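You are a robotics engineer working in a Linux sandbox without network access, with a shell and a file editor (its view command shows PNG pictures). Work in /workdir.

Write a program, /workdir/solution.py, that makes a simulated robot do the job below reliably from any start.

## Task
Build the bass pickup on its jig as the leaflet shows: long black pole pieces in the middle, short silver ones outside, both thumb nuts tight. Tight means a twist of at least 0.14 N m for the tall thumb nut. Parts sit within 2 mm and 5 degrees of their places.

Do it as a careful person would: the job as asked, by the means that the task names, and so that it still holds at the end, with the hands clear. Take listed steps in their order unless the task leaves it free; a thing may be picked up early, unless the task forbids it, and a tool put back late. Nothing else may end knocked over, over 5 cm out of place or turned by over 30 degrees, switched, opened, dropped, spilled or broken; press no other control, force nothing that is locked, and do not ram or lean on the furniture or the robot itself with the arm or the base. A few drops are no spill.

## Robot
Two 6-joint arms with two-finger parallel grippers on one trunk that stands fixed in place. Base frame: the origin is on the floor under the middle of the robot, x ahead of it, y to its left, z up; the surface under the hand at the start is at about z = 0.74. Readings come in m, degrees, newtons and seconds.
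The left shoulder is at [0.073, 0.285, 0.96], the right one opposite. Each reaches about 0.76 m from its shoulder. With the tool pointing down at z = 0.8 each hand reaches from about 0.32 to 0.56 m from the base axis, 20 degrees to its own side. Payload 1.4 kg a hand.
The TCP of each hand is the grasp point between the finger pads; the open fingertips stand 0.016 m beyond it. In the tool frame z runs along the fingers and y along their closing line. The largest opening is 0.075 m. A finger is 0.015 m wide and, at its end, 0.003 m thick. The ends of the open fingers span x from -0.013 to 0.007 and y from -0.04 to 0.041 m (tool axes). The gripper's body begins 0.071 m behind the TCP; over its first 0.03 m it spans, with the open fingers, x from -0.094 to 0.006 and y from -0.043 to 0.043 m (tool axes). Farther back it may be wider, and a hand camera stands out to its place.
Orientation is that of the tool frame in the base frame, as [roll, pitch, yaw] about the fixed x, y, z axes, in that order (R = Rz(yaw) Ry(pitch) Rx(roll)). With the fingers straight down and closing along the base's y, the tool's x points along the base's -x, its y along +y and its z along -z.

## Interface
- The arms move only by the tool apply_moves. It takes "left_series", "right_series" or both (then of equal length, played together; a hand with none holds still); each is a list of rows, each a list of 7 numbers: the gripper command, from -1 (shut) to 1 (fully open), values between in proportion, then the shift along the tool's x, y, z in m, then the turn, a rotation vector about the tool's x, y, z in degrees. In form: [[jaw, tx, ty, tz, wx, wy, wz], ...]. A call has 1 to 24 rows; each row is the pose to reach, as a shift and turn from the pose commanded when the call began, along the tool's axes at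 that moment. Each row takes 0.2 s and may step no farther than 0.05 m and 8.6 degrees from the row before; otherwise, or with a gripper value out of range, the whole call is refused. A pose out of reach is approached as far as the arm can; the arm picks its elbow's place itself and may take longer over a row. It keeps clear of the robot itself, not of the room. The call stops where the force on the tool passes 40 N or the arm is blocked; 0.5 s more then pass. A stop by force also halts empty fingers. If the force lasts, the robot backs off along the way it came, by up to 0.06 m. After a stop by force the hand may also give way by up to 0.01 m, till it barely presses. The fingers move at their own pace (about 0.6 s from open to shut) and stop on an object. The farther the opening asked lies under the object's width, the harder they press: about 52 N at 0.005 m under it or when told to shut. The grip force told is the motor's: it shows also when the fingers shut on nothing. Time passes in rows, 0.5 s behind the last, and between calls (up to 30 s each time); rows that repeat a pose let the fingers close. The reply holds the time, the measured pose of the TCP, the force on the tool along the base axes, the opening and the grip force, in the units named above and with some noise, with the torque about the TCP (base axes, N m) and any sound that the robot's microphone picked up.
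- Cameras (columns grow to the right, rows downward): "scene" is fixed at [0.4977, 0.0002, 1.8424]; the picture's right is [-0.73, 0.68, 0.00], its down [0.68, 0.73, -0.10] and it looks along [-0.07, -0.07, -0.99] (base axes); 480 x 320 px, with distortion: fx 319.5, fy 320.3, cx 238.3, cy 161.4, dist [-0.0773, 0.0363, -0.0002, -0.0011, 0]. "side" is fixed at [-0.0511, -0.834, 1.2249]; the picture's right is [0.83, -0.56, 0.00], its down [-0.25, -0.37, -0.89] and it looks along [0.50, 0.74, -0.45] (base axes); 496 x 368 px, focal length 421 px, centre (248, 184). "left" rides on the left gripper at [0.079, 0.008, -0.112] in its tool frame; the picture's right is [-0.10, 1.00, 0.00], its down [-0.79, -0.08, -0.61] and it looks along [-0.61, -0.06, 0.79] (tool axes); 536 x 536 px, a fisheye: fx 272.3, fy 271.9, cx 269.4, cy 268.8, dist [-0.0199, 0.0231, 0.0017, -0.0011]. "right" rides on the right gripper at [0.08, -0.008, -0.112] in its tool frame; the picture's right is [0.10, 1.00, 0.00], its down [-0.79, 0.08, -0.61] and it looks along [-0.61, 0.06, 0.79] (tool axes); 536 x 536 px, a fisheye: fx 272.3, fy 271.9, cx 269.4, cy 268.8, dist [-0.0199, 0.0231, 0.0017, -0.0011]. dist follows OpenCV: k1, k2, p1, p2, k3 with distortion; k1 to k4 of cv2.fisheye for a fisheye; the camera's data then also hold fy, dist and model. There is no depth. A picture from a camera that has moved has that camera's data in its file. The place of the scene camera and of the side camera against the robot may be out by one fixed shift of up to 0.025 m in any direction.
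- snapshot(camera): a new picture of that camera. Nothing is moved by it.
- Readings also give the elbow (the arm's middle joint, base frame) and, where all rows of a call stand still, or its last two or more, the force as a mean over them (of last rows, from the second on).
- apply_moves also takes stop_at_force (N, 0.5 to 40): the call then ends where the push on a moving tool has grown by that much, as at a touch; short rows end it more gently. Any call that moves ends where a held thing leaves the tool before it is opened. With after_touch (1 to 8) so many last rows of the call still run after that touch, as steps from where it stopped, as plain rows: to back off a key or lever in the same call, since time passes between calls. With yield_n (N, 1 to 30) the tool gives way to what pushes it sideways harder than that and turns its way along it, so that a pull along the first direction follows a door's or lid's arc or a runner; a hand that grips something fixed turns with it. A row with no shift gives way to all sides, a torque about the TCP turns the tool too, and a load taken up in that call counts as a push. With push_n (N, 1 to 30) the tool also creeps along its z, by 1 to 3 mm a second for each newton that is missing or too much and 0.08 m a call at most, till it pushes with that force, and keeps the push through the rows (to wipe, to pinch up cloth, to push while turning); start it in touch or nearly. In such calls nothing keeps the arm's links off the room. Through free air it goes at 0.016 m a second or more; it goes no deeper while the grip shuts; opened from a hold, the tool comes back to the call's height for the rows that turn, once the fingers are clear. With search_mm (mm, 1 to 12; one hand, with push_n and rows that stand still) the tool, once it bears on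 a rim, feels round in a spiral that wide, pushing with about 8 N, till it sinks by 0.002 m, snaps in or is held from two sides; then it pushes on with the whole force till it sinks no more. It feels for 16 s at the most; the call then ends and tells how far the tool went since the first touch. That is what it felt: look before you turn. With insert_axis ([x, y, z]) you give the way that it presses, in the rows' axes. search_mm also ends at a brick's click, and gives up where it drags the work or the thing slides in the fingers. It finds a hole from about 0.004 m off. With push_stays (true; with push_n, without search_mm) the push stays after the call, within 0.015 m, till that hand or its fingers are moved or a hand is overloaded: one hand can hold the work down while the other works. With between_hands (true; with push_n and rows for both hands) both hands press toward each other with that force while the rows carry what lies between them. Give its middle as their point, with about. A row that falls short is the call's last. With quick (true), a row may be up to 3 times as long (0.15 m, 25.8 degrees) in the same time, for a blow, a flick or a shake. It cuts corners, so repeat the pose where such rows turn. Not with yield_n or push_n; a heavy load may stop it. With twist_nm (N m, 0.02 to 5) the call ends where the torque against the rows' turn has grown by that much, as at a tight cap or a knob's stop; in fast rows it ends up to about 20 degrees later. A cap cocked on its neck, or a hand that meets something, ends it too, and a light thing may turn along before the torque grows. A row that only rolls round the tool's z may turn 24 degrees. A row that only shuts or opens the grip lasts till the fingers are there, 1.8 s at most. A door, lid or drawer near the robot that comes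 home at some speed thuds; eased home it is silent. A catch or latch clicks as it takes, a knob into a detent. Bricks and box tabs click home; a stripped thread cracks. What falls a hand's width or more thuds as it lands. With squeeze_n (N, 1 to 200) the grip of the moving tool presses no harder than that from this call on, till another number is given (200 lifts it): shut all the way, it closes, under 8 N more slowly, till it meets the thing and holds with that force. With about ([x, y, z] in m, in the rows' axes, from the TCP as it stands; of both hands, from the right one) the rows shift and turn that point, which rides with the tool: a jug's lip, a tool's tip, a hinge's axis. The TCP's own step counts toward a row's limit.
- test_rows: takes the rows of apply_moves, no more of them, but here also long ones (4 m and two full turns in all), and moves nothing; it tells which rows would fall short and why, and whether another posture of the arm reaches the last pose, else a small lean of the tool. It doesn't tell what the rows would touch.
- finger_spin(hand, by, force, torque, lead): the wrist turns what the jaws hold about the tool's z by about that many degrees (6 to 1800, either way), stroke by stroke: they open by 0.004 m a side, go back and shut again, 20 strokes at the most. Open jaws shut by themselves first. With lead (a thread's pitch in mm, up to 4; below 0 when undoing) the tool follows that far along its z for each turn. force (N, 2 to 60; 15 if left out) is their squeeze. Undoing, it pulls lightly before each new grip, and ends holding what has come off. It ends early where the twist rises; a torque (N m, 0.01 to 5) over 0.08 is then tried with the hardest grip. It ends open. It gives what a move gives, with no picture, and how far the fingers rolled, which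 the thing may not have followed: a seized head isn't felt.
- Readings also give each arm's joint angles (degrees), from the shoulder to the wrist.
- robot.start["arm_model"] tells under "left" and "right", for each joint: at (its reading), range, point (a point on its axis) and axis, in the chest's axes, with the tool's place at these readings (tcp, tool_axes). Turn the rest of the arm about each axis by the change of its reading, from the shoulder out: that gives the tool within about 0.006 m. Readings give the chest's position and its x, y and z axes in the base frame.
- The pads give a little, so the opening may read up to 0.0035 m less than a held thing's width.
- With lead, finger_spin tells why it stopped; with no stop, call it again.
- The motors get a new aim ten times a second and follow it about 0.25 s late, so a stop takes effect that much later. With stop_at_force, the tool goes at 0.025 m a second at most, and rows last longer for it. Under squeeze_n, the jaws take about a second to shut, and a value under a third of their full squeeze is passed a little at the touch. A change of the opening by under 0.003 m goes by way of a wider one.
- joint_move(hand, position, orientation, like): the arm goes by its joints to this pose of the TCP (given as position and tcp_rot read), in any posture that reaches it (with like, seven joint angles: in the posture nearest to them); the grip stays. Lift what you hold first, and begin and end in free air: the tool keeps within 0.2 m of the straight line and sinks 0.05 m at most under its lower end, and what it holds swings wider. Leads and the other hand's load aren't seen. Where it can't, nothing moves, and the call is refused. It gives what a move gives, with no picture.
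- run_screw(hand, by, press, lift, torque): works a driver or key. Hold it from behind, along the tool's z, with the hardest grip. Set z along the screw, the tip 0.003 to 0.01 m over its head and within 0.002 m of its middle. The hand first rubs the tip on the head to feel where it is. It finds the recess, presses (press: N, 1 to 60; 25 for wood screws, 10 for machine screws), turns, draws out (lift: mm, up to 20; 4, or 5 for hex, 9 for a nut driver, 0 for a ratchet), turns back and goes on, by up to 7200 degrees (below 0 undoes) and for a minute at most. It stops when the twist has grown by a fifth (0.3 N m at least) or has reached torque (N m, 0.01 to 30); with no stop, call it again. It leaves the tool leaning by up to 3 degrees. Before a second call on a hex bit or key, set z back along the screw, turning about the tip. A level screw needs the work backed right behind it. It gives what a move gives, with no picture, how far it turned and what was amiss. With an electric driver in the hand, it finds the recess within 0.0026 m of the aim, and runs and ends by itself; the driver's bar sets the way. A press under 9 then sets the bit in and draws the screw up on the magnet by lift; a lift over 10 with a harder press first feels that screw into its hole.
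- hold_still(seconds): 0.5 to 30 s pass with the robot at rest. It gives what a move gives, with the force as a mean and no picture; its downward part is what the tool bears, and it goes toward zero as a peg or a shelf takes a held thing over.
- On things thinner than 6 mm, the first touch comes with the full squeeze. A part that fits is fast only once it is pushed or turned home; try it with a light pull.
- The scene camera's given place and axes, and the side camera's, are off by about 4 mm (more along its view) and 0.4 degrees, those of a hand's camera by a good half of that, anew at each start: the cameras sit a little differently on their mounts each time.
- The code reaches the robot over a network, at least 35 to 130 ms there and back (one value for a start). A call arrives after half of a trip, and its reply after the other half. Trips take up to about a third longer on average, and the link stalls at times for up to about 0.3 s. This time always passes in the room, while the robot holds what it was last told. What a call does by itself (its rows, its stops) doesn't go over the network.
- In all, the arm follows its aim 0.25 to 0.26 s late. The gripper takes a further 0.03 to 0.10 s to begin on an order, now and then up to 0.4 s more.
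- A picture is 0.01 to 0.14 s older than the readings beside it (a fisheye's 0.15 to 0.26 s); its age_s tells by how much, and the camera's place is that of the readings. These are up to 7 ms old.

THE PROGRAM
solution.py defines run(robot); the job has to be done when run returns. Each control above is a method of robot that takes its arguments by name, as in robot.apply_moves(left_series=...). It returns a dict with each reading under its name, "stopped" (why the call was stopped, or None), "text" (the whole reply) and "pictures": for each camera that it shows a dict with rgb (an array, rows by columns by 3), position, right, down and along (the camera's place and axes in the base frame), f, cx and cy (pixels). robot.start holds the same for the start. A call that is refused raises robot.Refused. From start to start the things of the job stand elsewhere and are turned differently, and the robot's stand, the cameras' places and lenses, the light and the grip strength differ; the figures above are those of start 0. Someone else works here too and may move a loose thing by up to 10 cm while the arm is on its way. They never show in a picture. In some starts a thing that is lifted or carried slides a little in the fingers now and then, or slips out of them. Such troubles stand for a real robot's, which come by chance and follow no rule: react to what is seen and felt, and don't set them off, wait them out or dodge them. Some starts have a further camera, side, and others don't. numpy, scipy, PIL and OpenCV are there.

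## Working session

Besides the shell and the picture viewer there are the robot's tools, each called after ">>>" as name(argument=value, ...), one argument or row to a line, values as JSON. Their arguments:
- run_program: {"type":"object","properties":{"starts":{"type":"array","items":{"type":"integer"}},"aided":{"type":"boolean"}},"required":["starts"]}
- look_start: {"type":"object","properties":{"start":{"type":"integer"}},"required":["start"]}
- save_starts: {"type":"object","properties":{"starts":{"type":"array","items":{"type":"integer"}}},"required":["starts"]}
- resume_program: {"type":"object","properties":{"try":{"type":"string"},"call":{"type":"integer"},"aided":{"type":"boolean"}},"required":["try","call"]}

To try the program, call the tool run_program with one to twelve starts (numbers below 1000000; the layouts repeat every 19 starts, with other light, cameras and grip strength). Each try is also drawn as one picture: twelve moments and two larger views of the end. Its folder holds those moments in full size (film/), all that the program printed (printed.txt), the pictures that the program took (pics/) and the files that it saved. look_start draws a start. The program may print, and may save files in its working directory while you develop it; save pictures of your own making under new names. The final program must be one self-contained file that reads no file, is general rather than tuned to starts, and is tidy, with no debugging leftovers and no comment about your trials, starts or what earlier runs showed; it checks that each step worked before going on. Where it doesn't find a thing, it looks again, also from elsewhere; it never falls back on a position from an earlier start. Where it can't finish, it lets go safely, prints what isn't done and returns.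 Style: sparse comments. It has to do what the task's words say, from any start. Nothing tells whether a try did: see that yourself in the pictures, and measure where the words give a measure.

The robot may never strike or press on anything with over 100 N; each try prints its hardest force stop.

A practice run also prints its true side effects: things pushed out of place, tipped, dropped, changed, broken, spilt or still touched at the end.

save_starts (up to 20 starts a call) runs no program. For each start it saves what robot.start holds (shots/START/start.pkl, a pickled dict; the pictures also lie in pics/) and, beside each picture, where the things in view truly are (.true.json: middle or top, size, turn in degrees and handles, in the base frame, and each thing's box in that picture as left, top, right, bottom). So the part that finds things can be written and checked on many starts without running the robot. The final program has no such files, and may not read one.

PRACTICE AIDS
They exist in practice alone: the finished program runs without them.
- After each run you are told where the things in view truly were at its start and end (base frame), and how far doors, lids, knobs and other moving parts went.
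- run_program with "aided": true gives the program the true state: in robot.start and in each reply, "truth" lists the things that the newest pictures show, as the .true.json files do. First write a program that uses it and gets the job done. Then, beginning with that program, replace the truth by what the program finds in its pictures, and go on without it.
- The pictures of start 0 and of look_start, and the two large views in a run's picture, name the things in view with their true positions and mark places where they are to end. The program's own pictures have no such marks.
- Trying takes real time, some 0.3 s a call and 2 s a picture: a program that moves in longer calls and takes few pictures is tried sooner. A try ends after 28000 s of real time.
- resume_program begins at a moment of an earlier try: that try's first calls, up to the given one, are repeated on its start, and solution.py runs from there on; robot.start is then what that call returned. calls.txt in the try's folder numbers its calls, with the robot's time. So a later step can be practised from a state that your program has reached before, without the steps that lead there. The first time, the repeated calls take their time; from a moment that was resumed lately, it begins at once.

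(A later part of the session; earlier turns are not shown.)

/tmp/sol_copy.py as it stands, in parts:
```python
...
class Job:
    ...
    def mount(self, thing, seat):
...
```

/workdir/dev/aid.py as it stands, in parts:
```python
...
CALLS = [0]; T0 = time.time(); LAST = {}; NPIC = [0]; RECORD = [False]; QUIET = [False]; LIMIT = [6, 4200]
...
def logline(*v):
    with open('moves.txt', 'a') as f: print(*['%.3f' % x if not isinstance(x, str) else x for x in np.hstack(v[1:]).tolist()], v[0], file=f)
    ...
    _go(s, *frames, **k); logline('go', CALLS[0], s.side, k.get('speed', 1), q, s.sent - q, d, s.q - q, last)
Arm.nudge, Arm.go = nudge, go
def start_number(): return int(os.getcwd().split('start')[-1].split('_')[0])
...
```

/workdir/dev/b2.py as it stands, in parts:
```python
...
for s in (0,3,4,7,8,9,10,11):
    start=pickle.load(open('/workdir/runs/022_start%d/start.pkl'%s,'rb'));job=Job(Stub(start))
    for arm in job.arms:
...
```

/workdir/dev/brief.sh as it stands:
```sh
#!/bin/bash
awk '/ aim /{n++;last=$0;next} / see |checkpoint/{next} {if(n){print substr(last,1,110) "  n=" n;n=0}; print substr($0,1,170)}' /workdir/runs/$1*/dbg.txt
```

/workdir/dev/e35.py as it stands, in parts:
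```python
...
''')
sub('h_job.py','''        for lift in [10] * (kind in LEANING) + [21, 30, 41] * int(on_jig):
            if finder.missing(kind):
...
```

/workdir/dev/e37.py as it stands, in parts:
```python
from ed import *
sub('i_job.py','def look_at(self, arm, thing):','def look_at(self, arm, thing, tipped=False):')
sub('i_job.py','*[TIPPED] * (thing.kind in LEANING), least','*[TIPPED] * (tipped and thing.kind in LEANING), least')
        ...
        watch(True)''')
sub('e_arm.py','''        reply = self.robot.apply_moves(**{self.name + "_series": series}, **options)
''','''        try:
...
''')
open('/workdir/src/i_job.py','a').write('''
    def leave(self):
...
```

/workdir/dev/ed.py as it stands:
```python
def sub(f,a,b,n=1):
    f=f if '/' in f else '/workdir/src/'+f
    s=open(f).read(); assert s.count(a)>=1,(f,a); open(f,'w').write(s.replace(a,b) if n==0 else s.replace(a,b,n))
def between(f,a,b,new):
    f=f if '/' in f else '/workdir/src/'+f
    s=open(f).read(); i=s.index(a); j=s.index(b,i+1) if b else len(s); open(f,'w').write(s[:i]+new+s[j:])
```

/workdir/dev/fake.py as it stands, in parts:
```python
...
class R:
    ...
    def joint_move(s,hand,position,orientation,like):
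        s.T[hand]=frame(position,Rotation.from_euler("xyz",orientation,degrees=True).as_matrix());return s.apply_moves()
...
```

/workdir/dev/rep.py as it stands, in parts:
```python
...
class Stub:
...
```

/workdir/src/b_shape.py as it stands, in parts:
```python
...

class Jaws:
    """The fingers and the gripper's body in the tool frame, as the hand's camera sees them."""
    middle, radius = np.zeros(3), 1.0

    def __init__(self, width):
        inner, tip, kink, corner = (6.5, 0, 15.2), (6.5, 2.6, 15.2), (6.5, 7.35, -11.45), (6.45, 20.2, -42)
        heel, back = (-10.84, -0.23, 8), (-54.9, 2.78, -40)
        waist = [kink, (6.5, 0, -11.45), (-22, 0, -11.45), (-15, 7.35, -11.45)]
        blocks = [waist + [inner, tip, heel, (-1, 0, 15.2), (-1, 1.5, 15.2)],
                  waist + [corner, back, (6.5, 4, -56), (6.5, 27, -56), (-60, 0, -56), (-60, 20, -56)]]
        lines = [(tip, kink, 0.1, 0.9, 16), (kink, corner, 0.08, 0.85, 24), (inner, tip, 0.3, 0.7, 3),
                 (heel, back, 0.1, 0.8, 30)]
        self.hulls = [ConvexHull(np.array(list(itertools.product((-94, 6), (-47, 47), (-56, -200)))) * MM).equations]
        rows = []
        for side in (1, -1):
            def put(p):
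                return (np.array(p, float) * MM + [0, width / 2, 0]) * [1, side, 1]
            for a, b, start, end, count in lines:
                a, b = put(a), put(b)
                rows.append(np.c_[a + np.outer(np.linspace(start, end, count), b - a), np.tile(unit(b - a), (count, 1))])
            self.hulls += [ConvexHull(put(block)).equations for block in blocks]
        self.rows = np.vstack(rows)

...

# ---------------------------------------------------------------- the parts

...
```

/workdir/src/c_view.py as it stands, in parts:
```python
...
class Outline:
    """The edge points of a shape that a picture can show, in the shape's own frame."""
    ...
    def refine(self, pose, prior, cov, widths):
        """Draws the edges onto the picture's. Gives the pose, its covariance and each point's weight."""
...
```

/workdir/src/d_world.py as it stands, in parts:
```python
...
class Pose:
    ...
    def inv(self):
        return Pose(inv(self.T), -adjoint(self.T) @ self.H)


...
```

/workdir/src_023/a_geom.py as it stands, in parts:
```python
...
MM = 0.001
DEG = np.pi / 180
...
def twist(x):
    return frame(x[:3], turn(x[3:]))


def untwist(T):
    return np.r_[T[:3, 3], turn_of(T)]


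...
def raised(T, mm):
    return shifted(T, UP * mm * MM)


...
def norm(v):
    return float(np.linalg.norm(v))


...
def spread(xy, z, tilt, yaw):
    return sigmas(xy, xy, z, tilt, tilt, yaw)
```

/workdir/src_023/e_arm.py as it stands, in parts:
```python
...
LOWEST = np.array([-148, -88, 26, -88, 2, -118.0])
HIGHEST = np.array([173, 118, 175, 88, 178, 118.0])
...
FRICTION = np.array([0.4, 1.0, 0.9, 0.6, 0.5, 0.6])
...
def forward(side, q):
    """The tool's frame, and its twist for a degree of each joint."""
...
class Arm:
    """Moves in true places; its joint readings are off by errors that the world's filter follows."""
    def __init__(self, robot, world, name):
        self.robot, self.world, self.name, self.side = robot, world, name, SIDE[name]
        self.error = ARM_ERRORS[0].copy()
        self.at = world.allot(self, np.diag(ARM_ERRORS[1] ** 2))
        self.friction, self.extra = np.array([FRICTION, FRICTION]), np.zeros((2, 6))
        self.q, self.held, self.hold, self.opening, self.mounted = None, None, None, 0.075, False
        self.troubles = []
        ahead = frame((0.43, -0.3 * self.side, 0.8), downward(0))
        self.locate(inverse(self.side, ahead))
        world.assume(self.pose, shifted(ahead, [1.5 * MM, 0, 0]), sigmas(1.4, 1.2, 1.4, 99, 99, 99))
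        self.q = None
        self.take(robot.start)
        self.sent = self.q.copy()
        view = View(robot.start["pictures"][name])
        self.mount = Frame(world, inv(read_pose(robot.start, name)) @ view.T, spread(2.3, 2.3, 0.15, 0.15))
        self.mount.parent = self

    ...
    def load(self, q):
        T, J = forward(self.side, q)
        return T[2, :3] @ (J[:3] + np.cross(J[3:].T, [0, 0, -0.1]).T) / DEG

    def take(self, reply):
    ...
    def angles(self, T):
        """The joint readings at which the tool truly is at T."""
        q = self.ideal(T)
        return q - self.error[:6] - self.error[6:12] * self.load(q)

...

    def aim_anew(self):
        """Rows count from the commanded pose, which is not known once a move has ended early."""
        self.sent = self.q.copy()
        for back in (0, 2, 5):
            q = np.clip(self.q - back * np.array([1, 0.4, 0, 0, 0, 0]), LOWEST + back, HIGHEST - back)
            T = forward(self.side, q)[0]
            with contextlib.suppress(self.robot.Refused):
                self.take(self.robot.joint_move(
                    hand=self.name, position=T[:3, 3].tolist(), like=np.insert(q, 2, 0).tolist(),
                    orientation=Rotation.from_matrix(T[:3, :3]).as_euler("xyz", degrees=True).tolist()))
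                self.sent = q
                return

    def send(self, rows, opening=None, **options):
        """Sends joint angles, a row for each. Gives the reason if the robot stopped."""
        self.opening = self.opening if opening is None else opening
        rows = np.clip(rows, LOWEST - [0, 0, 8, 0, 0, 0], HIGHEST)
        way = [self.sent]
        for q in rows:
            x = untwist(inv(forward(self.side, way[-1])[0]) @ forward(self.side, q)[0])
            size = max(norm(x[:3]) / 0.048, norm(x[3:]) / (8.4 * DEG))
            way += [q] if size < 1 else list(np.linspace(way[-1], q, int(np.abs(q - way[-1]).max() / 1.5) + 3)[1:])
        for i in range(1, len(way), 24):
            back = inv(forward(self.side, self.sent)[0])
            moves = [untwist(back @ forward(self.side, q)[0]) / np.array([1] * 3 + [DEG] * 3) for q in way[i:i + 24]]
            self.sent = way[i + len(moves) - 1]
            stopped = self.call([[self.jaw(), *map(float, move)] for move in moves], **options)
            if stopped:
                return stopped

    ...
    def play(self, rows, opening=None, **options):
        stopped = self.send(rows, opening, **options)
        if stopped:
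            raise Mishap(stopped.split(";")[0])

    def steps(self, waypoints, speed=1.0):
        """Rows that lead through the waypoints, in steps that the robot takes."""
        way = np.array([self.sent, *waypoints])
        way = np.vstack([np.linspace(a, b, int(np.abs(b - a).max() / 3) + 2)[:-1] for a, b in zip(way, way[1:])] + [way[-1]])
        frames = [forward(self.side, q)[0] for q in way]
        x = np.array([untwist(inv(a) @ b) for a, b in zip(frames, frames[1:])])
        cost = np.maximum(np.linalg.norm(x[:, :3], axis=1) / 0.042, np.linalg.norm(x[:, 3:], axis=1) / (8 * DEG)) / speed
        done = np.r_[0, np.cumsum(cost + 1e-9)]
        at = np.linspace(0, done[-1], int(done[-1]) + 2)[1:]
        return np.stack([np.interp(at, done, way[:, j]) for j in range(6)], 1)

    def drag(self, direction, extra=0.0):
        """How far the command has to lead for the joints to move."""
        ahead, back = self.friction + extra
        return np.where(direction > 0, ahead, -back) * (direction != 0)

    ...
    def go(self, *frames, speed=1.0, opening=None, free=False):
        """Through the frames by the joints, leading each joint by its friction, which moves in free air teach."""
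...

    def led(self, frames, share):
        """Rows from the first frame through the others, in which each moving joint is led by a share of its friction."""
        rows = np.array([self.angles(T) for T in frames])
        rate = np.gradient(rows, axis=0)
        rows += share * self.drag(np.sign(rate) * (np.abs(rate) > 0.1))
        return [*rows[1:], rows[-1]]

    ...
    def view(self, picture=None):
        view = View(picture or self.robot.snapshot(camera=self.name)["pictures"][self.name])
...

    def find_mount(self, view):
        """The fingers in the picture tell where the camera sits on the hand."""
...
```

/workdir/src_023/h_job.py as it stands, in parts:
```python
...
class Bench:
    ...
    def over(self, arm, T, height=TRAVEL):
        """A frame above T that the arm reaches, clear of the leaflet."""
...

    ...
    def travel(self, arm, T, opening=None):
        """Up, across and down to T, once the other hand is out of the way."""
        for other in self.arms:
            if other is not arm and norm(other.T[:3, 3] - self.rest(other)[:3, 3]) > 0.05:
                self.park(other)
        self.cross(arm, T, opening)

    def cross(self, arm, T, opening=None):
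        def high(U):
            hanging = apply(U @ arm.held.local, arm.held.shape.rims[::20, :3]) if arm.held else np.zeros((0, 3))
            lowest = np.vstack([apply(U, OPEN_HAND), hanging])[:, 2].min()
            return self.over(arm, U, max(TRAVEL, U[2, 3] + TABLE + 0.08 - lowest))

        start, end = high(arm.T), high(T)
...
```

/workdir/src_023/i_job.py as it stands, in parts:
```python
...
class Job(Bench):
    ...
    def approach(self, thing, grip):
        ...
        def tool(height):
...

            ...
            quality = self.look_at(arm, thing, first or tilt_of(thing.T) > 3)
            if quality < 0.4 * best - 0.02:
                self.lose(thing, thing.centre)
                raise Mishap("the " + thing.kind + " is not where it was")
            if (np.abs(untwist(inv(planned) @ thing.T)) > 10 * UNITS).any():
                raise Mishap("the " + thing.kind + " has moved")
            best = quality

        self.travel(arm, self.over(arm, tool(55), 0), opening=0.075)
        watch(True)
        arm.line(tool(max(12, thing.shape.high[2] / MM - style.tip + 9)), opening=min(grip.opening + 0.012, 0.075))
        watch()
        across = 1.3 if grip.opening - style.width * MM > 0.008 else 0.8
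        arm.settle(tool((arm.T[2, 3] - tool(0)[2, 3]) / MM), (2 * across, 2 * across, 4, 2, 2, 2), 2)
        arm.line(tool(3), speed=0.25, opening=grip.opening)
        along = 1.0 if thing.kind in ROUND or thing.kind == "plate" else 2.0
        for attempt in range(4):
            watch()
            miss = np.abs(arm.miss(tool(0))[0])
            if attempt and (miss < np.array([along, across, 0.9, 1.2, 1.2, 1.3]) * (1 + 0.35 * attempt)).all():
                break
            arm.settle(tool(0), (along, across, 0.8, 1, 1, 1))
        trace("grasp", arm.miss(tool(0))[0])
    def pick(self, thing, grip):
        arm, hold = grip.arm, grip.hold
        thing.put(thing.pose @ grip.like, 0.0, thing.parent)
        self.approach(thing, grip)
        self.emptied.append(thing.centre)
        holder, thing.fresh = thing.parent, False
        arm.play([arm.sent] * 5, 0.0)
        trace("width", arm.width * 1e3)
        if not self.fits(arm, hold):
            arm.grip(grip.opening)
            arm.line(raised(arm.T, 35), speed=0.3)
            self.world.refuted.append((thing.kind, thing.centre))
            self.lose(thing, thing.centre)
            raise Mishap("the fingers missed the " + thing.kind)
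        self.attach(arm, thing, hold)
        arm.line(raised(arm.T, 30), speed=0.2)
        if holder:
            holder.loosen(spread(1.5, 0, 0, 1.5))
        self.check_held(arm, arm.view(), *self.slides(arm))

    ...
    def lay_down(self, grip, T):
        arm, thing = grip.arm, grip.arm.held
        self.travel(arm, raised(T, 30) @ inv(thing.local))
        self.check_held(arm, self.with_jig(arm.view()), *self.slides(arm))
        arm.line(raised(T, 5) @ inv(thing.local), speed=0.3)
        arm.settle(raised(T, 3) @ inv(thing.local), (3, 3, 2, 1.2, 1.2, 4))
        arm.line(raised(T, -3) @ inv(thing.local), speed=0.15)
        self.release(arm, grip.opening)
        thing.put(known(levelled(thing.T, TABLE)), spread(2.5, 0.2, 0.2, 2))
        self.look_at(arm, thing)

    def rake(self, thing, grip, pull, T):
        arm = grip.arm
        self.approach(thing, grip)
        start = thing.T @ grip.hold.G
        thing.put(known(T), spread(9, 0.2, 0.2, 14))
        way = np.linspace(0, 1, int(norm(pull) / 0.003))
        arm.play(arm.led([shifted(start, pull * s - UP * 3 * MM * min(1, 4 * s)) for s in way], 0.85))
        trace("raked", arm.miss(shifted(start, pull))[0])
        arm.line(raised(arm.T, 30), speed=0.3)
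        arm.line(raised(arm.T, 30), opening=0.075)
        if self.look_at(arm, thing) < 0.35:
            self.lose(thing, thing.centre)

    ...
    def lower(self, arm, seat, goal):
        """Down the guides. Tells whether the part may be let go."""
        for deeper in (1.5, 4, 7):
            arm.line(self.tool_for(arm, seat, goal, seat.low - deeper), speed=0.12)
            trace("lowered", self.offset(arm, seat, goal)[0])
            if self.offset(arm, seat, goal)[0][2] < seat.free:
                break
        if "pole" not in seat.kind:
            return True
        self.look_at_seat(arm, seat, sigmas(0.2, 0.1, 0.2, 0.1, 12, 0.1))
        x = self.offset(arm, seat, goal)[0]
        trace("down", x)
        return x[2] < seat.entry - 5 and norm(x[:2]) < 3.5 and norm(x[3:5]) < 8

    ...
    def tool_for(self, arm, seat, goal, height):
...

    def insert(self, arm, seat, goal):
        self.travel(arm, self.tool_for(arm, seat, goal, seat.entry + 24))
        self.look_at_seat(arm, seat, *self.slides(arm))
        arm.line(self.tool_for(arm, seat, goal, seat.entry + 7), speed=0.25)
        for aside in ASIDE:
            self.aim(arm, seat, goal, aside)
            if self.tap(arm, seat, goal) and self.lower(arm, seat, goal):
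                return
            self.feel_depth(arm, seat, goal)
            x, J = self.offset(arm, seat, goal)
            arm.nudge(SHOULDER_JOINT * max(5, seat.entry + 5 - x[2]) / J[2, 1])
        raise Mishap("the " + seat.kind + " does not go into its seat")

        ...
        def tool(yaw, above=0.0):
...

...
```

```bash
cd /workdir/dev; cat > mv2.py <<'E'
import sys,numpy as np
np.set_printoptions(precision=2,suppress=True,linewidth=200)
side=float(sys.argv[2])
for l in open('/workdir/runs/%s/moves.txt'%sys.argv[1]):
    a=l.split();x=np.array(a[:-1],float)
    if x[1]==side and a[-1]=='go' and int(sys.argv[3])<=x[0]<=int(sys.argv[4]): print(int(x[0]),'q',(x[3:9]+x[21:27]).round(0),'dir',np.sign(x[15:21]).astype(int),'res',x[21:27]-x[9:15])
E
python3 mv2.py 023_start11 1 0 532 | tail -42; grep '!' ../runs/023_start11/dbg.txt | cut -c1-250 | head
```

```text
24 q [10. 52. 50. 61. 94. 13.] dir [0 0 0 0 0 0] res [ 0.09  1.7  -2.22  1.72  0.4   0.26]
26 q [-21.  52.  47.  74.  92.  12.] dir [0 0 0 0 0 0] res [0.17 0.61 0.37 0.17 0.36 0.26]
28 q [-15.  26.  92.  79.  90.   8.] dir [0 0 0 0 0 0] res [-0.18  0.99 -0.47 -0.22  0.41  0.4 ]
30 q [45. 33. 80. 81. 91. -1.] dir [0 0 0 0 0 0] res [-0.53 -0.96  0.54 -0.08 -0.37 -0.03]
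32 q [-54.   2. 109.  67.  92.  -2.] dir [0 0 0 0 0 0] res [ 0.61  0.58 -0.66  0.66  0.16  0.14]
230 q [ 24.  62.  54.  23. 104.  21.] dir [ 0  1  1 -1  0  0] res [ 0.33  0.09 -0.42  0.66 -0.66  0.33]
232 q [ 24.  65.  58.  17. 104.  21.] dir [ 0  1  1 -1  0  0] res [ 0.32 -0.34  0.31  0.57 -0.73  0.46]
236 q [ 24.  66.  58.  16. 104.  21.] dir [-1  1  1 -1  0  0] res [ 0.55 -0.6   0.1   0.76 -0.16  0.54]
267 q [ 24.  61.  61.  14. 104.  21.] dir [ 0 -1 -1  1  0  0] res [ 0.17  0.29 -0.22  0.65 -0.44  0.4 ]
268 q [ 24.  59.  58.  20. 104.  21.] dir [ 0 -1 -1  1  0  0] res [ 0.32  0.57 -0.73  0.55 -0.14  0.45]
269 q [22. 52. 63. 23. 91.  5.] dir [0 0 0 0 0 0] res [ 0.68  1.09 -0.34  0.44 -0.06  0.95]
271 q [ 18.  53.  57.  29.  73. -19.] dir [0 0 0 0 0 0] res [ 0.71 -0.08 -0.17  0.03  0.29  0.83]
273 q [ 17.  53.  57.  30.  73. -19.] dir [0 0 0 0 0 0] res [ 0.61 -0.06 -0.22  0.14  0.1   0.79]
275 q [ 26.  56.  51.  34. 108.  28.] dir [0 0 0 0 0 0] res [ 0.17 -0.27 -0.43  0.74 -0.93  0.18]
277 q [28. 63. 40. 35. 91.  5.] dir [0 0 0 0 0 0] res [ 0.13 -0.57  0.08  0.19 -0.28  0.68]
279 q [-54.   2. 109.  67.  92.  -2.] dir [0 0 0 0 0 0] res [ 0.87  0.94 -0.93  0.32  0.24  0.35]
283 q [ 21.  56.  68.   9. 100.  15.] dir [ 0  1  1 -1  0  0] res [ 0.33  0.3  -0.72  0.78 -0.67  0.6 ]
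285 q [ 21.  61.  71.   3. 101.  15.] dir [ 0  1  1 -1  0  0] res [ 0.43 -0.09  0.19  0.68 -0.58  0.56]
289 q [ 21.  62.  70.   0. 101.  15.] dir [-1  1 -1 -1 -1 -1] res [ 0.48 -0.19 -0.25 -0.32 -0.01  0.52]
313 q [ 21.  59.  71.   5. 102.  15.] dir [ 0 -1  0  1  0  0] res [ 0.32  0.84 -0.21  1.01  0.03  0.3 ]
315 q [ 38.  23. 142. -34.  73. -11.] dir [ 0  1  1 -1  0  0] res [ 0.31 -0.69  0.54  1.11  0.18  0.81]
317 q [ 38.  30. 141. -40.  73. -11.] dir [ 0  1 -1 -1  0 -1] res [ 0.35 -0.11 -0.56  0.97 -0.07  0.49]
319 q [ 38.  31. 142. -44.  73. -11.] dir [-1  1  1 -1  0  0] res [ 0.5  -0.73  0.24 -0.68 -0.09  0.56]
321 q [ 38.  23. 142. -36.  73. -11.] dir [ 0 -1  0  1  0  0] res [ 0.39 -0.33  0.    0.52 -0.15  0.52]
323 q [ 38.  16. 140. -27.  73. -10.] dir [ 0 -1 -1  1  0  0] res [ 0.16 -0.41 -0.54  0.51 -0.22  0.55]
324 q [-55.   2. 110.  67.  91.  -3.] dir [0 0 0 0 0 0] res [ 0.62  0.86  0.52  0.12 -0.17 -0.32]
427 q [ 32.  66.  44.  33.  67. -25.] dir [ 0  1  1 -1  0  0] res [ 0.4  -0.49  0.51 -0.01 -0.26  0.53]
429 q [ 32.  69.  47.  27.  68. -25.] dir [ 0  1  1 -1  0  0] res [ 0.33 -0.53  0.48  0.06 -0.46  0.53]
433 q [ 32.  71.  47.  26.  68. -25.] dir [ 0  1  0 -1  0  0] res [ 0.55 -0.02  0.07  0.34 -0.15  0.53]
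443 q [ 32.  70.  43.  31.  68. -25.] dir [ 0 -1 -1  1  0  0] res [ 0.17  1.35 -1.47  1.19 -0.14  0.25]
445 q [ 46.  43.  93.  11.  63. -33.] dir [ 0  1  1 -1  0  0] res [ 0.12 -0.29 -0.12  0.73 -0.1   0.5 ]
447 q [ 46.  46.  94.   6.  63. -33.] dir [ 0  1  1 -1  0  0] res [ 0.28  0.    0.06  0.52 -0.04  0.59]
448 q [ 46.  47.  94.   5.  63. -33.] dir [ 0  1  0 -1  0 -1] res [ 0.37 -0.4  -0.18  0.28 -0.26  0.38]
450 q [ 46.  43.  93.  10.  63. -33.] dir [ 0 -1 -1  1  0  0] res [ 0.29  0.02 -0.39  0.55 -0.31  0.31]
452 q [ 46.  40.  91.  15.  62. -33.] dir [ 0 -1 -1  1  0  0] res [-0.01 -0.23 -0.09  0.2  -0.48  0.36]
453 q [-54.   2. 109.  67.  91.  -3.] dir [0 0 0 0 0 0] res [ 0.57  0.9  -0.71  0.3  -0.16 -0.8 ]
512 q [ 24.  18. 118.  36.  66. -72.] dir [ 0  1  1 -1  0  0] res [ 0.3   0.35 -0.08  0.29 -0.32  0.46]
514 q [ 24.  23. 121.  28.  66. -72.] dir [ 0  1  1 -1  0  0] res [ 0.38  0.07  0.23  0.23 -0.34  0.29]
518 q [ 24.  25. 122.  25.  66. -72.] dir [ 0  1  1 -1  0  0] res [ 0.34  0.35  0.06  0.56 -0.36  0.27]
528 q [ 23.  21. 120.  31.  66. -73.] dir [ 0 -1 -1  1  0  0] res [ 0.15  0.01 -0.37  0.6  -0.37 -0.04]
530 q [36. 45. 74. 34. 85. -5.] dir [ 0  1  1 -1  0  0] res [-0.01 -0.55  0.41  0.28 -1.17 -0.01]
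532 q [36. 47. 75. 31. 85. -5.] dir [ 0  1  1 -1  1  0] res [ 0.19 -0.01  0.26  0.56 -0.51  0.18]
  57   ! apply_moves stopped in row 7 (left hand): the held thing left the tool; the commanded pose is now the measured one ['stopped in row 7 (left hand): the held thing left the tool; the commanded pose is now the measured one']
1194   ! apply_moves stopped in row 1 (right hand): the held thing left the tool; the commanded pose is now the measured one ['stopped in row 1 (right hand): the held thing left the tool; the commanded pose is now the measured one']
```

```bash
cd /workdir/dev; cat > mv3.py <<'E'
import sys,numpy as np,glob
np.set_printoptions(precision=2,suppress=True,linewidth=200)
for run in sorted(glob.glob('/workdir/runs/%s_start*'%sys.argv[1])):
    X=np.array([l.split()[:-1] for l in open(run+'/moves.txt') if l.split()[-1]=='go'],float)
    sync=[int(l.split()[0]) for l in open(run+'/calls.txt') if 'joint_move' in l]
    for side in (-1,1):
        x=X[X[:,1]==side];res=x[:,21:27]-x[:,9:15];q=x[:,3:9]+x[:,21:27];slow=np.flatnonzero(x[:,2]<1)
        if len(slow)<12: continue
        print(run[-7:],side,'minJ3 survey %d all %d'%(q[x[:,0]<33,2].min(),q[:,2].min()),*[res[k][:,[0,4,5]].mean(0) for k in np.array_split(slow,3)])
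E
python3 mv3.py 023; grep -c joint_move ../runs/023_start*/calls.txt | cut -d: -f2 | tr '\n' ' '
```

```text
_start1 -1 minJ3 survey 39 all 39 [-0.   -0.01 -0.02] [-0.01  0.09  0.03] [ 0.03 -0.02  0.07]
_start1 1 minJ3 survey 35 all 31 [0.04 0.06 0.04] [ 0.04 -0.02 -0.  ] [0.03 0.   0.03]
start10 -1 minJ3 survey 34 all 33 [-0.04  0.04 -0.01] [-0.04 -0.03 -0.04] [ 0.02 -0.05 -0.04]
start10 1 minJ3 survey 31 all 31 [-0.01 -0.07  0.09] [ 0.03  0.03 -0.01] [-0.01  0.02  0.03]
start11 -1 minJ3 survey 35 all 35 [ 0.   -0.06 -0.05] [0.01 0.02 0.02] [ 0.07 -0.04  0.05]
start11 1 minJ3 survey 38 all 38 [ 0.32 -0.27  0.41] [ 0.13 -0.18  0.17] [-0.02 -0.04  0.06]
start12 -1 minJ3 survey 39 all 36 [-0.03  0.    0.  ] [-0.02 -0.01  0.05] [-0.06 -0.05  0.  ]
start12 1 minJ3 survey 43 all 31 [ 0.25  0.72 -0.18] [ 0.03 -0.04  0.04] [ 0.05 -0.01  0.02]
start14 -1 minJ3 survey 38 all 32 [-0.05 -0.06  0.01] [-0.05 -0.04  0.02] [0.02 0.01 0.07]
start14 1 minJ3 survey 15 all 15 [-0.03 -0.09  0.05] [0.02 0.13 0.03] [ 0.   -0.14 -0.15]
start16 -1 minJ3 survey 39 all 39 [-0.02  0.04 -0.01] [ 0.02  0.   -0.03] [-0.01  0.02  0.02]
start16 1 minJ3 survey 33 all 16 [0.   0.03 0.06] [0.07 0.14 0.11] [0.02 0.01 0.07]
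_start3 -1 minJ3 survey 37 all 35 [-0.03 -0.01  0.  ] [0.03 0.01 0.05] [-0.01  0.04  0.01]
_start3 1 minJ3 survey 21 all 21 [0.09 0.16 0.01] [-0.01 -0.07  0.04] [-0.1   0.17  0.05]
_start4 -1 minJ3 survey 38 all 38 [ 0.02 -0.01  0.03] [-0.04 -0.1  -0.02] [0.   0.03 0.03]
_start4 1 minJ3 survey 40 all 40 [0.   0.03 0.  ] [-0.   -0.05  0.01] [-0.02 -0.02  0.03]
_start5 -1 minJ3 survey 38 all 38 [-0.04 -0.06  0.03] [-0.06 -0.11  0.  ] [-0.03 -0.05  0.02]
_start5 1 minJ3 survey 48 all 47 [0.02 0.01 0.02] [-0.01  0.03 -0.03] [-0.04 -0.05 -0.03]
_start7 -1 minJ3 survey 41 all 33 [-0.01  0.02  0.01] [-0.06 -0.07 -0.05] [-0.28  0.01 -0.2 ]
_start8 -1 minJ3 survey 35 all 35 [ 0.    0.08 -0.03] [ 0.01 -0.01  0.04] [ 0.04 -0.02 -0.01]
_start9 -1 minJ3 survey 33 all 33 [ 0.03 -0.01  0.01] [ 0.05 -0.02  0.02] [0.02 0.04 0.02]
2 1 2 1 2 2 1 2 3 5 0 1 
```

```bash
cd /workdir/dev; ./brief.sh 023_start8 | grep -E "surveyed|way|MISHAP|DONE|found|rake|grasp" | cut -c1-130 | sed -n '1,8p;20,42p'; grep surveyed ../runs/023_start8/dbg.txt | cut -c1-600;  grep -E "see" ../runs/023_start8/dbg.txt | awk '$1>=225 && $1<=250' | cut -c1-110
```

```text
  31   found tray(592,198,0.0,92,0.4) 0.62 -0.6826124 0.4580087
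  31   found rack(524,-251,0.3,125,0.1) 0.66 -0.67732686 0.38245165
  31   found shell(395,-105,0.5,1,0.0) 0.74 -0.09799031 0.07158841
  31   found plate(310,168,0.1,93,0.0) 0.74 0.33111522 -0.14764878
  31   found coil(342,97,0.0,39,0.1) 0.67 -0.7469308 0.14036214
  31   found coil(739,238,-0.1,84,0.2) 0.59 -1.1748849 0.12484729
  31   found long pole(547,-253,4.7,125,0.3) 0.79 -1.3322444 0.025701165
  31   found short pole(519,-272,4.7,125,1.0) 0.63 0.14729944 0.008581236
  35 way plate(310,167,0.0,93,0.0) <left w34@39 p-20 y0 o48 c0.5> <left w34@39 p-20 y0 o48 c2.5> False
  47 grasp [-0.79  1.42 -0.69  0.05 -0.21 -0.56]
  70 DONE 0 plate 137 443
  71 way spacer(528,228,14.1,92,0.2) <left w8@0 p30 y180 o22 c0.6> <left w8@0 p30 y180 o22 c1.7> False
  88 grasp [ 1.9  -1.44 -0.99 -0.59 -0.13 -0.29]
 107 DONE 1 spacer 185 576
 108 way spacer(530,163,14.1,92,0.5) <left w8@0 p45 y180 o22 c1.4> <left w8@0 p45 y180 o22 c2.5> False
 117 grasp [ 0.43  0.35  0.12 -0.28  0.73 -0.38]
 139 DONE 2 spacer 226 710
 140 way bar(620,229,13.3,144,14.8) <left w21@0 p40 y180 o35 c1.8> <left w21@0 p40 y180 o35 c3.3> False
 148 grasp [ 1.78 -0.15 -0.12 -0.77 -0.99 -0.24]
 163 DONE 3 bar 261 814
 164 way coil(343,97,0.1,39,0.1) <left w21@0 p50 y0 o35 c1.6> <left w21@0 p50 y180 o35 c3.4> False
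 173 grasp [ 0.48  0.62 -0.02  0.23  0.44 -0.  ]
 195 DONE 4 coil 308 909
 196 rake coil(740,237,-0.2,84,0.2) left 4.09 [-52.72  11.71   0.  ] [722.65 248.15] 136.81
 206 grasp [ 1.17 -0.16  0.41 -0.97 -0.24 -0.54]
 207 raked [-5.44  3.11 -4.11 -0.36  1.4  -0.23]
 211 rake coil(716,239,-0.2,107,0.1) left 2.66 [-26.84  10.99   0.  ] [707.17 250.6 ] 130.86
 220 grasp [ 0.82 -0.23 -0.65 -0.98 -0.51 -0.5 ]
 221 raked [-5.04 -0.6  -2.6  -0.6   1.22  0.33]
 225 rake coil(705,243,-0.0,117,0.2) left 3.32 [-22.95   7.03   0.  ] [692.15 253.63] 103.91
 242 grasp [ 0.77 -0.52 -1.23  0.04  0.7   0.1 ]
  35 surveyed [jig(549,-29,-0.9,90,0.1), leaflet(796,-105,129.9,-79,69.5), tray(592,198,-0.1,92,0.2), rack(525,-251,0.2,125,0.1), shell(395,-104,0.6,1,0.1), plate(310,167,0.0,93,0.0), coil(342,97,0.0,39,0.1), coil(739,237,-0.1,84,0.2), long pole(547,-253,5.0,125,0.3), short pole(519,-273,4.9,125,1.0), short pole(530,-229,4.9,125,0.6), long pole(502,-248,5.0,125,0.3), short pole(564,-278,5.0,125,0.4), long pole(536,-297,5.0,125,0.3), short pole(485,-224,5.0,125,0.8), spacer(527,228,14.1,92,0.2), spacer(530,163,14.2,92,0.4), nut(623,-305,-0.1,0,0.2), nut(531,-434,-0.1,0,0.0), bar(620,229,13.4,14
 225    see 224 l tray:0.63(0.7,0.1) coil:0.74(8.1,14.4)
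 229    see 227 l tray*:0.67(3.7,0.6) coil:0.69(1.5,0.2)
 231    see 229 l tray:0.62(1.9,0.3) coil:0.72(0.3,0.0)
 238    see 231 l tray:0.55(0.7,0.0) coil:0.69(0.2,0.1)
 242    see 238 l tray:0.56(1.3,0.2) coil:0.61(0.5,0.0)
 242    see 242 l tray:0.58(0.5,0.1) coil:0.61(0.4,0.0)
 247    see 246 l tray:0.64(1.5,0.3) coil:0.70(8.4,4.0)
```

View /workdir/runs/023_start8/film.png

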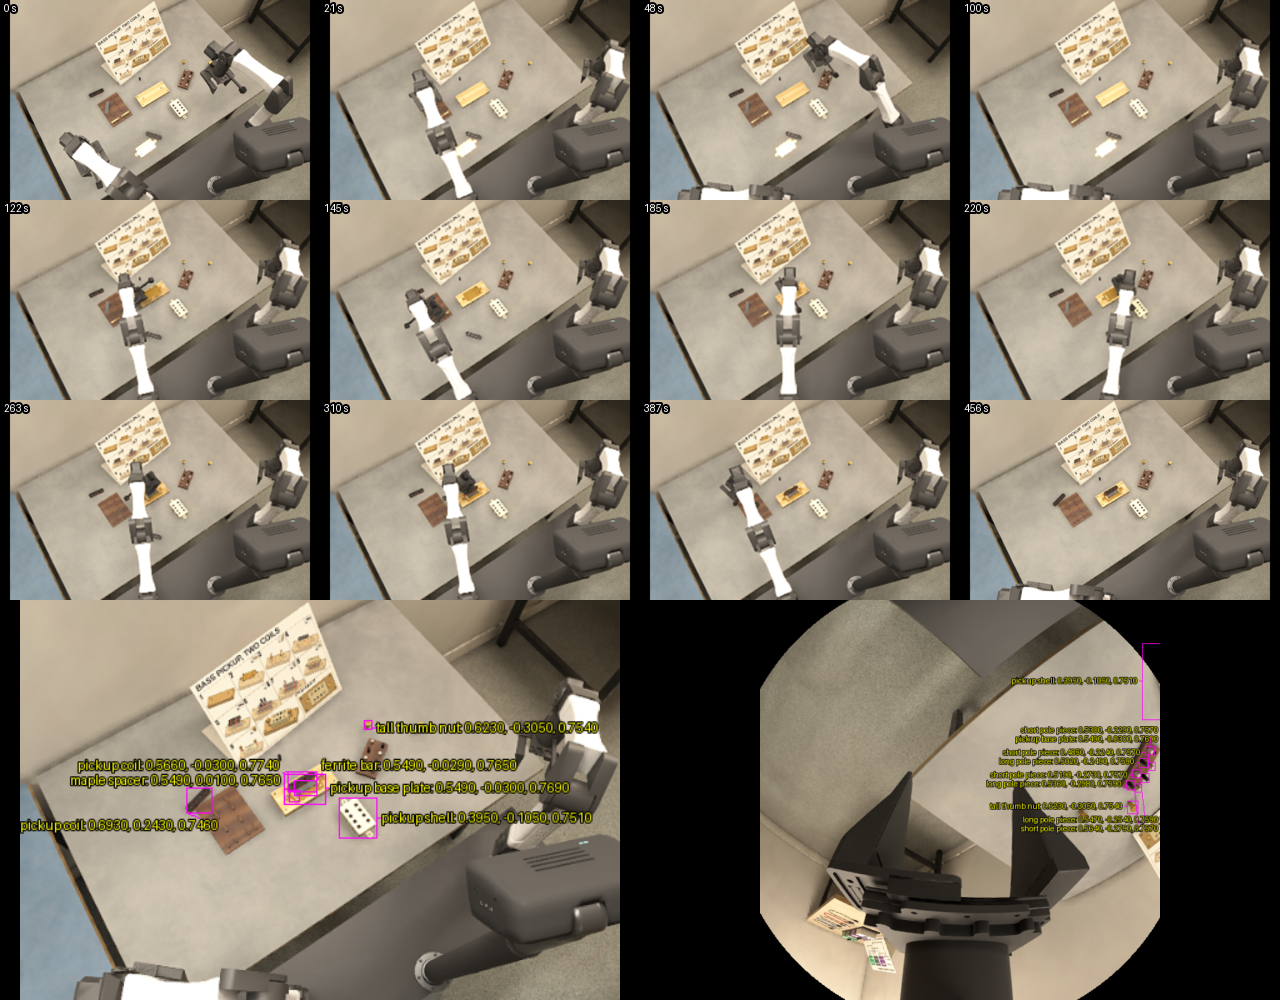

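```bash
cd /workdir/dev; python3 - <<'E'
from ed import *
between('e_arm.py','    def aim_anew(','    def send(','''    def aim_anew(self):
        """Rows count from the commanded pose, which is not known once a move has ended early."""
        self.sent = self.q.copy()
        for back in (0, 2, 5):
            if self.command(np.clip(self.q - back * np.array([1, 0.4, 0, 0, 0, 0]), LOWEST + back, HIGHEST - back)):
                return

    def command(self, q):
        """Sets the commanded pose outright."""
        T = forward(self.side, q)[0]
        try:
            self.take(self.robot.joint_move(
                hand=self.name, position=T[:3, 3].tolist(), like=np.insert(q, 2, 0).tolist(),
                orientation=Rotation.from_matrix(T[:3, :3]).as_euler("xyz", degrees=True).tolist()))
        except self.robot.Refused:
            return False
        self.sent = q
        return True

''')
between('e_arm.py','    def go(','    def led(','''    def go(self, *frames, opening=None, free=False):
        """Through the frames by the joints, leading each joint by its friction, which moves in free air teach."""
        goals = [self.angles(T) for T in frames]
        last = goals[-1] - goals[-2]
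        direction = np.sign(last) * (np.abs(last) > 0.3)
        lead = goals[-1] + self.drag(direction) * 0.85
        self.play([*self.steps(goals), lead, lead, goals[-1]], opening)
        self.extra *= 0.6
        if free:
            lack = self.lack(direction * (np.abs(last) > 2), goals[-1] - self.q)
            self.friction = np.clip(self.friction + 0.2 * lack, 0.6 * FRICTION, 1.5 * FRICTION)

    def line(self, T, step=15, opening=None):
        """Straight to T, so many mm a row. The joints are led from the first row on, so that they start together."""
        x = untwist(inv(self.T) @ T)
        count = int(max(norm(x[:3]) / MM, norm(x[3:]) / DEG * 5) / step - 0.01) + 1
        rows = np.array([self.angles(self.T @ twist(x * (i + 1) / count)) for i in range(count)])
        total = rows[-1] - self.q
        led = rows + 0.85 * self.drag(np.sign(total) * (np.abs(total) > 0.3))
        self.play([*led, led[-1], led[-1], rows[-1]], opening)
        self.extra *= 0.6

    def rise(self, mm=30, opening=None):
        self.line(raised(self.T, mm), opening=opening)

''')
sub('e_arm.py','def steps(self, waypoints, speed=1.0):','def steps(self, waypoints):')
sub('e_arm.py','(8 * DEG)) / speed','(8 * DEG))')
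import re
f='/workdir/src/i_job.py';s=open(f).read()
s=re.sub(r'arm\.line\(raised\(arm\.T, 30\), speed=0\.\d\)','arm.rise()',s)
s=re.sub(r'arm\.line\(raised\(arm\.T, 35\), speed=0\.\d\)','arm.rise(35)',s)
s=s.replace('arm.line(raised(arm.T, 30), opening=0.075)','arm.rise(opening=0.075)')
s=s.replace('speed=0.25','step=10').replace('speed=0.3)','step=12)').replace('speed=0.15','step=6').replace('speed=0.12','step=5')
open(f,'w').write(s)
sub('h_job.py','''        self.cross(arm, T, opening)

    def cross''','''        self.cross(arm, T, opening)

    def arrive(self, arm, T, opening=None):
        """Travels to T for fine work. Near the edge of its reach the arm's commanded pose drifts, so it is set anew."""
        self.travel(arm, T, opening)
        arm.command(arm.sent)

    def cross''')
sub('i_job.py','self.travel(arm, self.over(arm, tool(55), 0)','self.arrive(arm, self.over(arm, tool(55), 0)')
sub('i_job.py','self.travel(arm, raised(T, 30)','self.arrive(arm, raised(T, 30)')
sub('i_job.py','self.travel(arm, self.tool_for(arm, seat, goal, seat.entry + 24))','self.arrive(arm, self.tool_for(arm, seat, goal, seat.entry + 24))')
sub('/workdir/dev/aid.py',"Arm.nudge, Arm.go = nudge, go","""_line = Arm.line
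def line(s, T, *a, **k):
    q = s.q.copy(); last = s.angles(T) - q; d = s.drag(np.sign(last) * (np.abs(last) > .3))
    _line(s, T, *a, **k); logline('go', CALLS[0], s.side, 0.5, q, s.sent - q, d, s.q - q, last)
Arm.nudge, Arm.go, Arm.line = nudge, go, line""")
E
grep -n "speed\|\.go(" ../src/*.py; ./mk.sh x4.py; cat > j1.py <<'E'
from rep import *
import inspect
src=open('/workdir/src/b_shape.py').read();src=src[src.index('class Jaws'):src.index('# ---------------------------------------------------------------- the parts')]
D=[]
for s in (0,3,4,7,8,9,10,11,12,14,16,18):
    start=pickle.load(open('/workdir/runs/022_start%d/start.pkl'%s,'rb'));job=Job(Stub(start))
    for arm in job.arms:
        v=arm.view(start['pictures'][arm.name]);arm.find_mount(v);D.append((v,inv(arm.mount.local),arm.width))
def ev(z,t1,t2,t3,h1,h2):
    s=src.replace('(6.5, 0, 15.2), (6.5, 2.6, 15.2), (6.5, 7.35, -11.45), (6.45, 20.2, -42)',f'(6.5, 0, {z}), (6.5, {t1}, {z}), (6.5, {t2}, -11.45), (6.45, {t3}, -42)').replace('(-10.84, -0.23, 8), (-54.9, 2.78, -40)',f'(-10.84, {h1}, 8), (-54.9, {h2}, -40)')
    g=dict(G);exec(s,g);r=[]
    for v,T,w in D:
        o=Outline(v,g['Jaws'](w),T);p,_,wt=o.refine(T,T,spread(1,1,.15,.15),(1,.7,.5,.4));r.append(np.r_[wt.mean(),untwist(inv(T)@p)[:3]*1e3])
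    return np.mean(r,0)
x=np.array([15.2,2.6,7.35,20.2,-.23,2.78]);b=ev(*x);print(b)
for it in range(4):
    for k in range(6):
        for d in (.1,-.1) if k else (.2,-.2):
            y=x.copy();y[k]+=d;e=ev(*y)
            if e[0]-.02*norm(e[1:])>b[0]-.02*norm(b[1:]): x,b=y,e;break
    print(x,b)
E
python3 j1.py
```

```text
../src/h_job.py:53:        arm.go(start, *map(high, between), end, T, opening=opening, free=True)
../src/i_job.py:339:            arm.go(*[tool(yaw, 1) for yaw in np.linspace(heading(), high, 10)[1:]])
[ 0.86  0.   -0.02  0.03]
[15.    2.7   7.45 20.2  -0.33  2.78] [ 0.88  0.01 -0.01 -0.12]
[15.2   2.8   7.45 20.2  -0.33  2.78] [ 0.88 -0.03 -0.02 -0.12]
[15.    2.8   7.45 20.2  -0.33  2.78] [ 0.88 -0.02 -0.02 -0.1 ]
[15.    2.8   7.45 20.2  -0.33  2.78] [ 0.88 -0.02 -0.02 -0.1 ]
```

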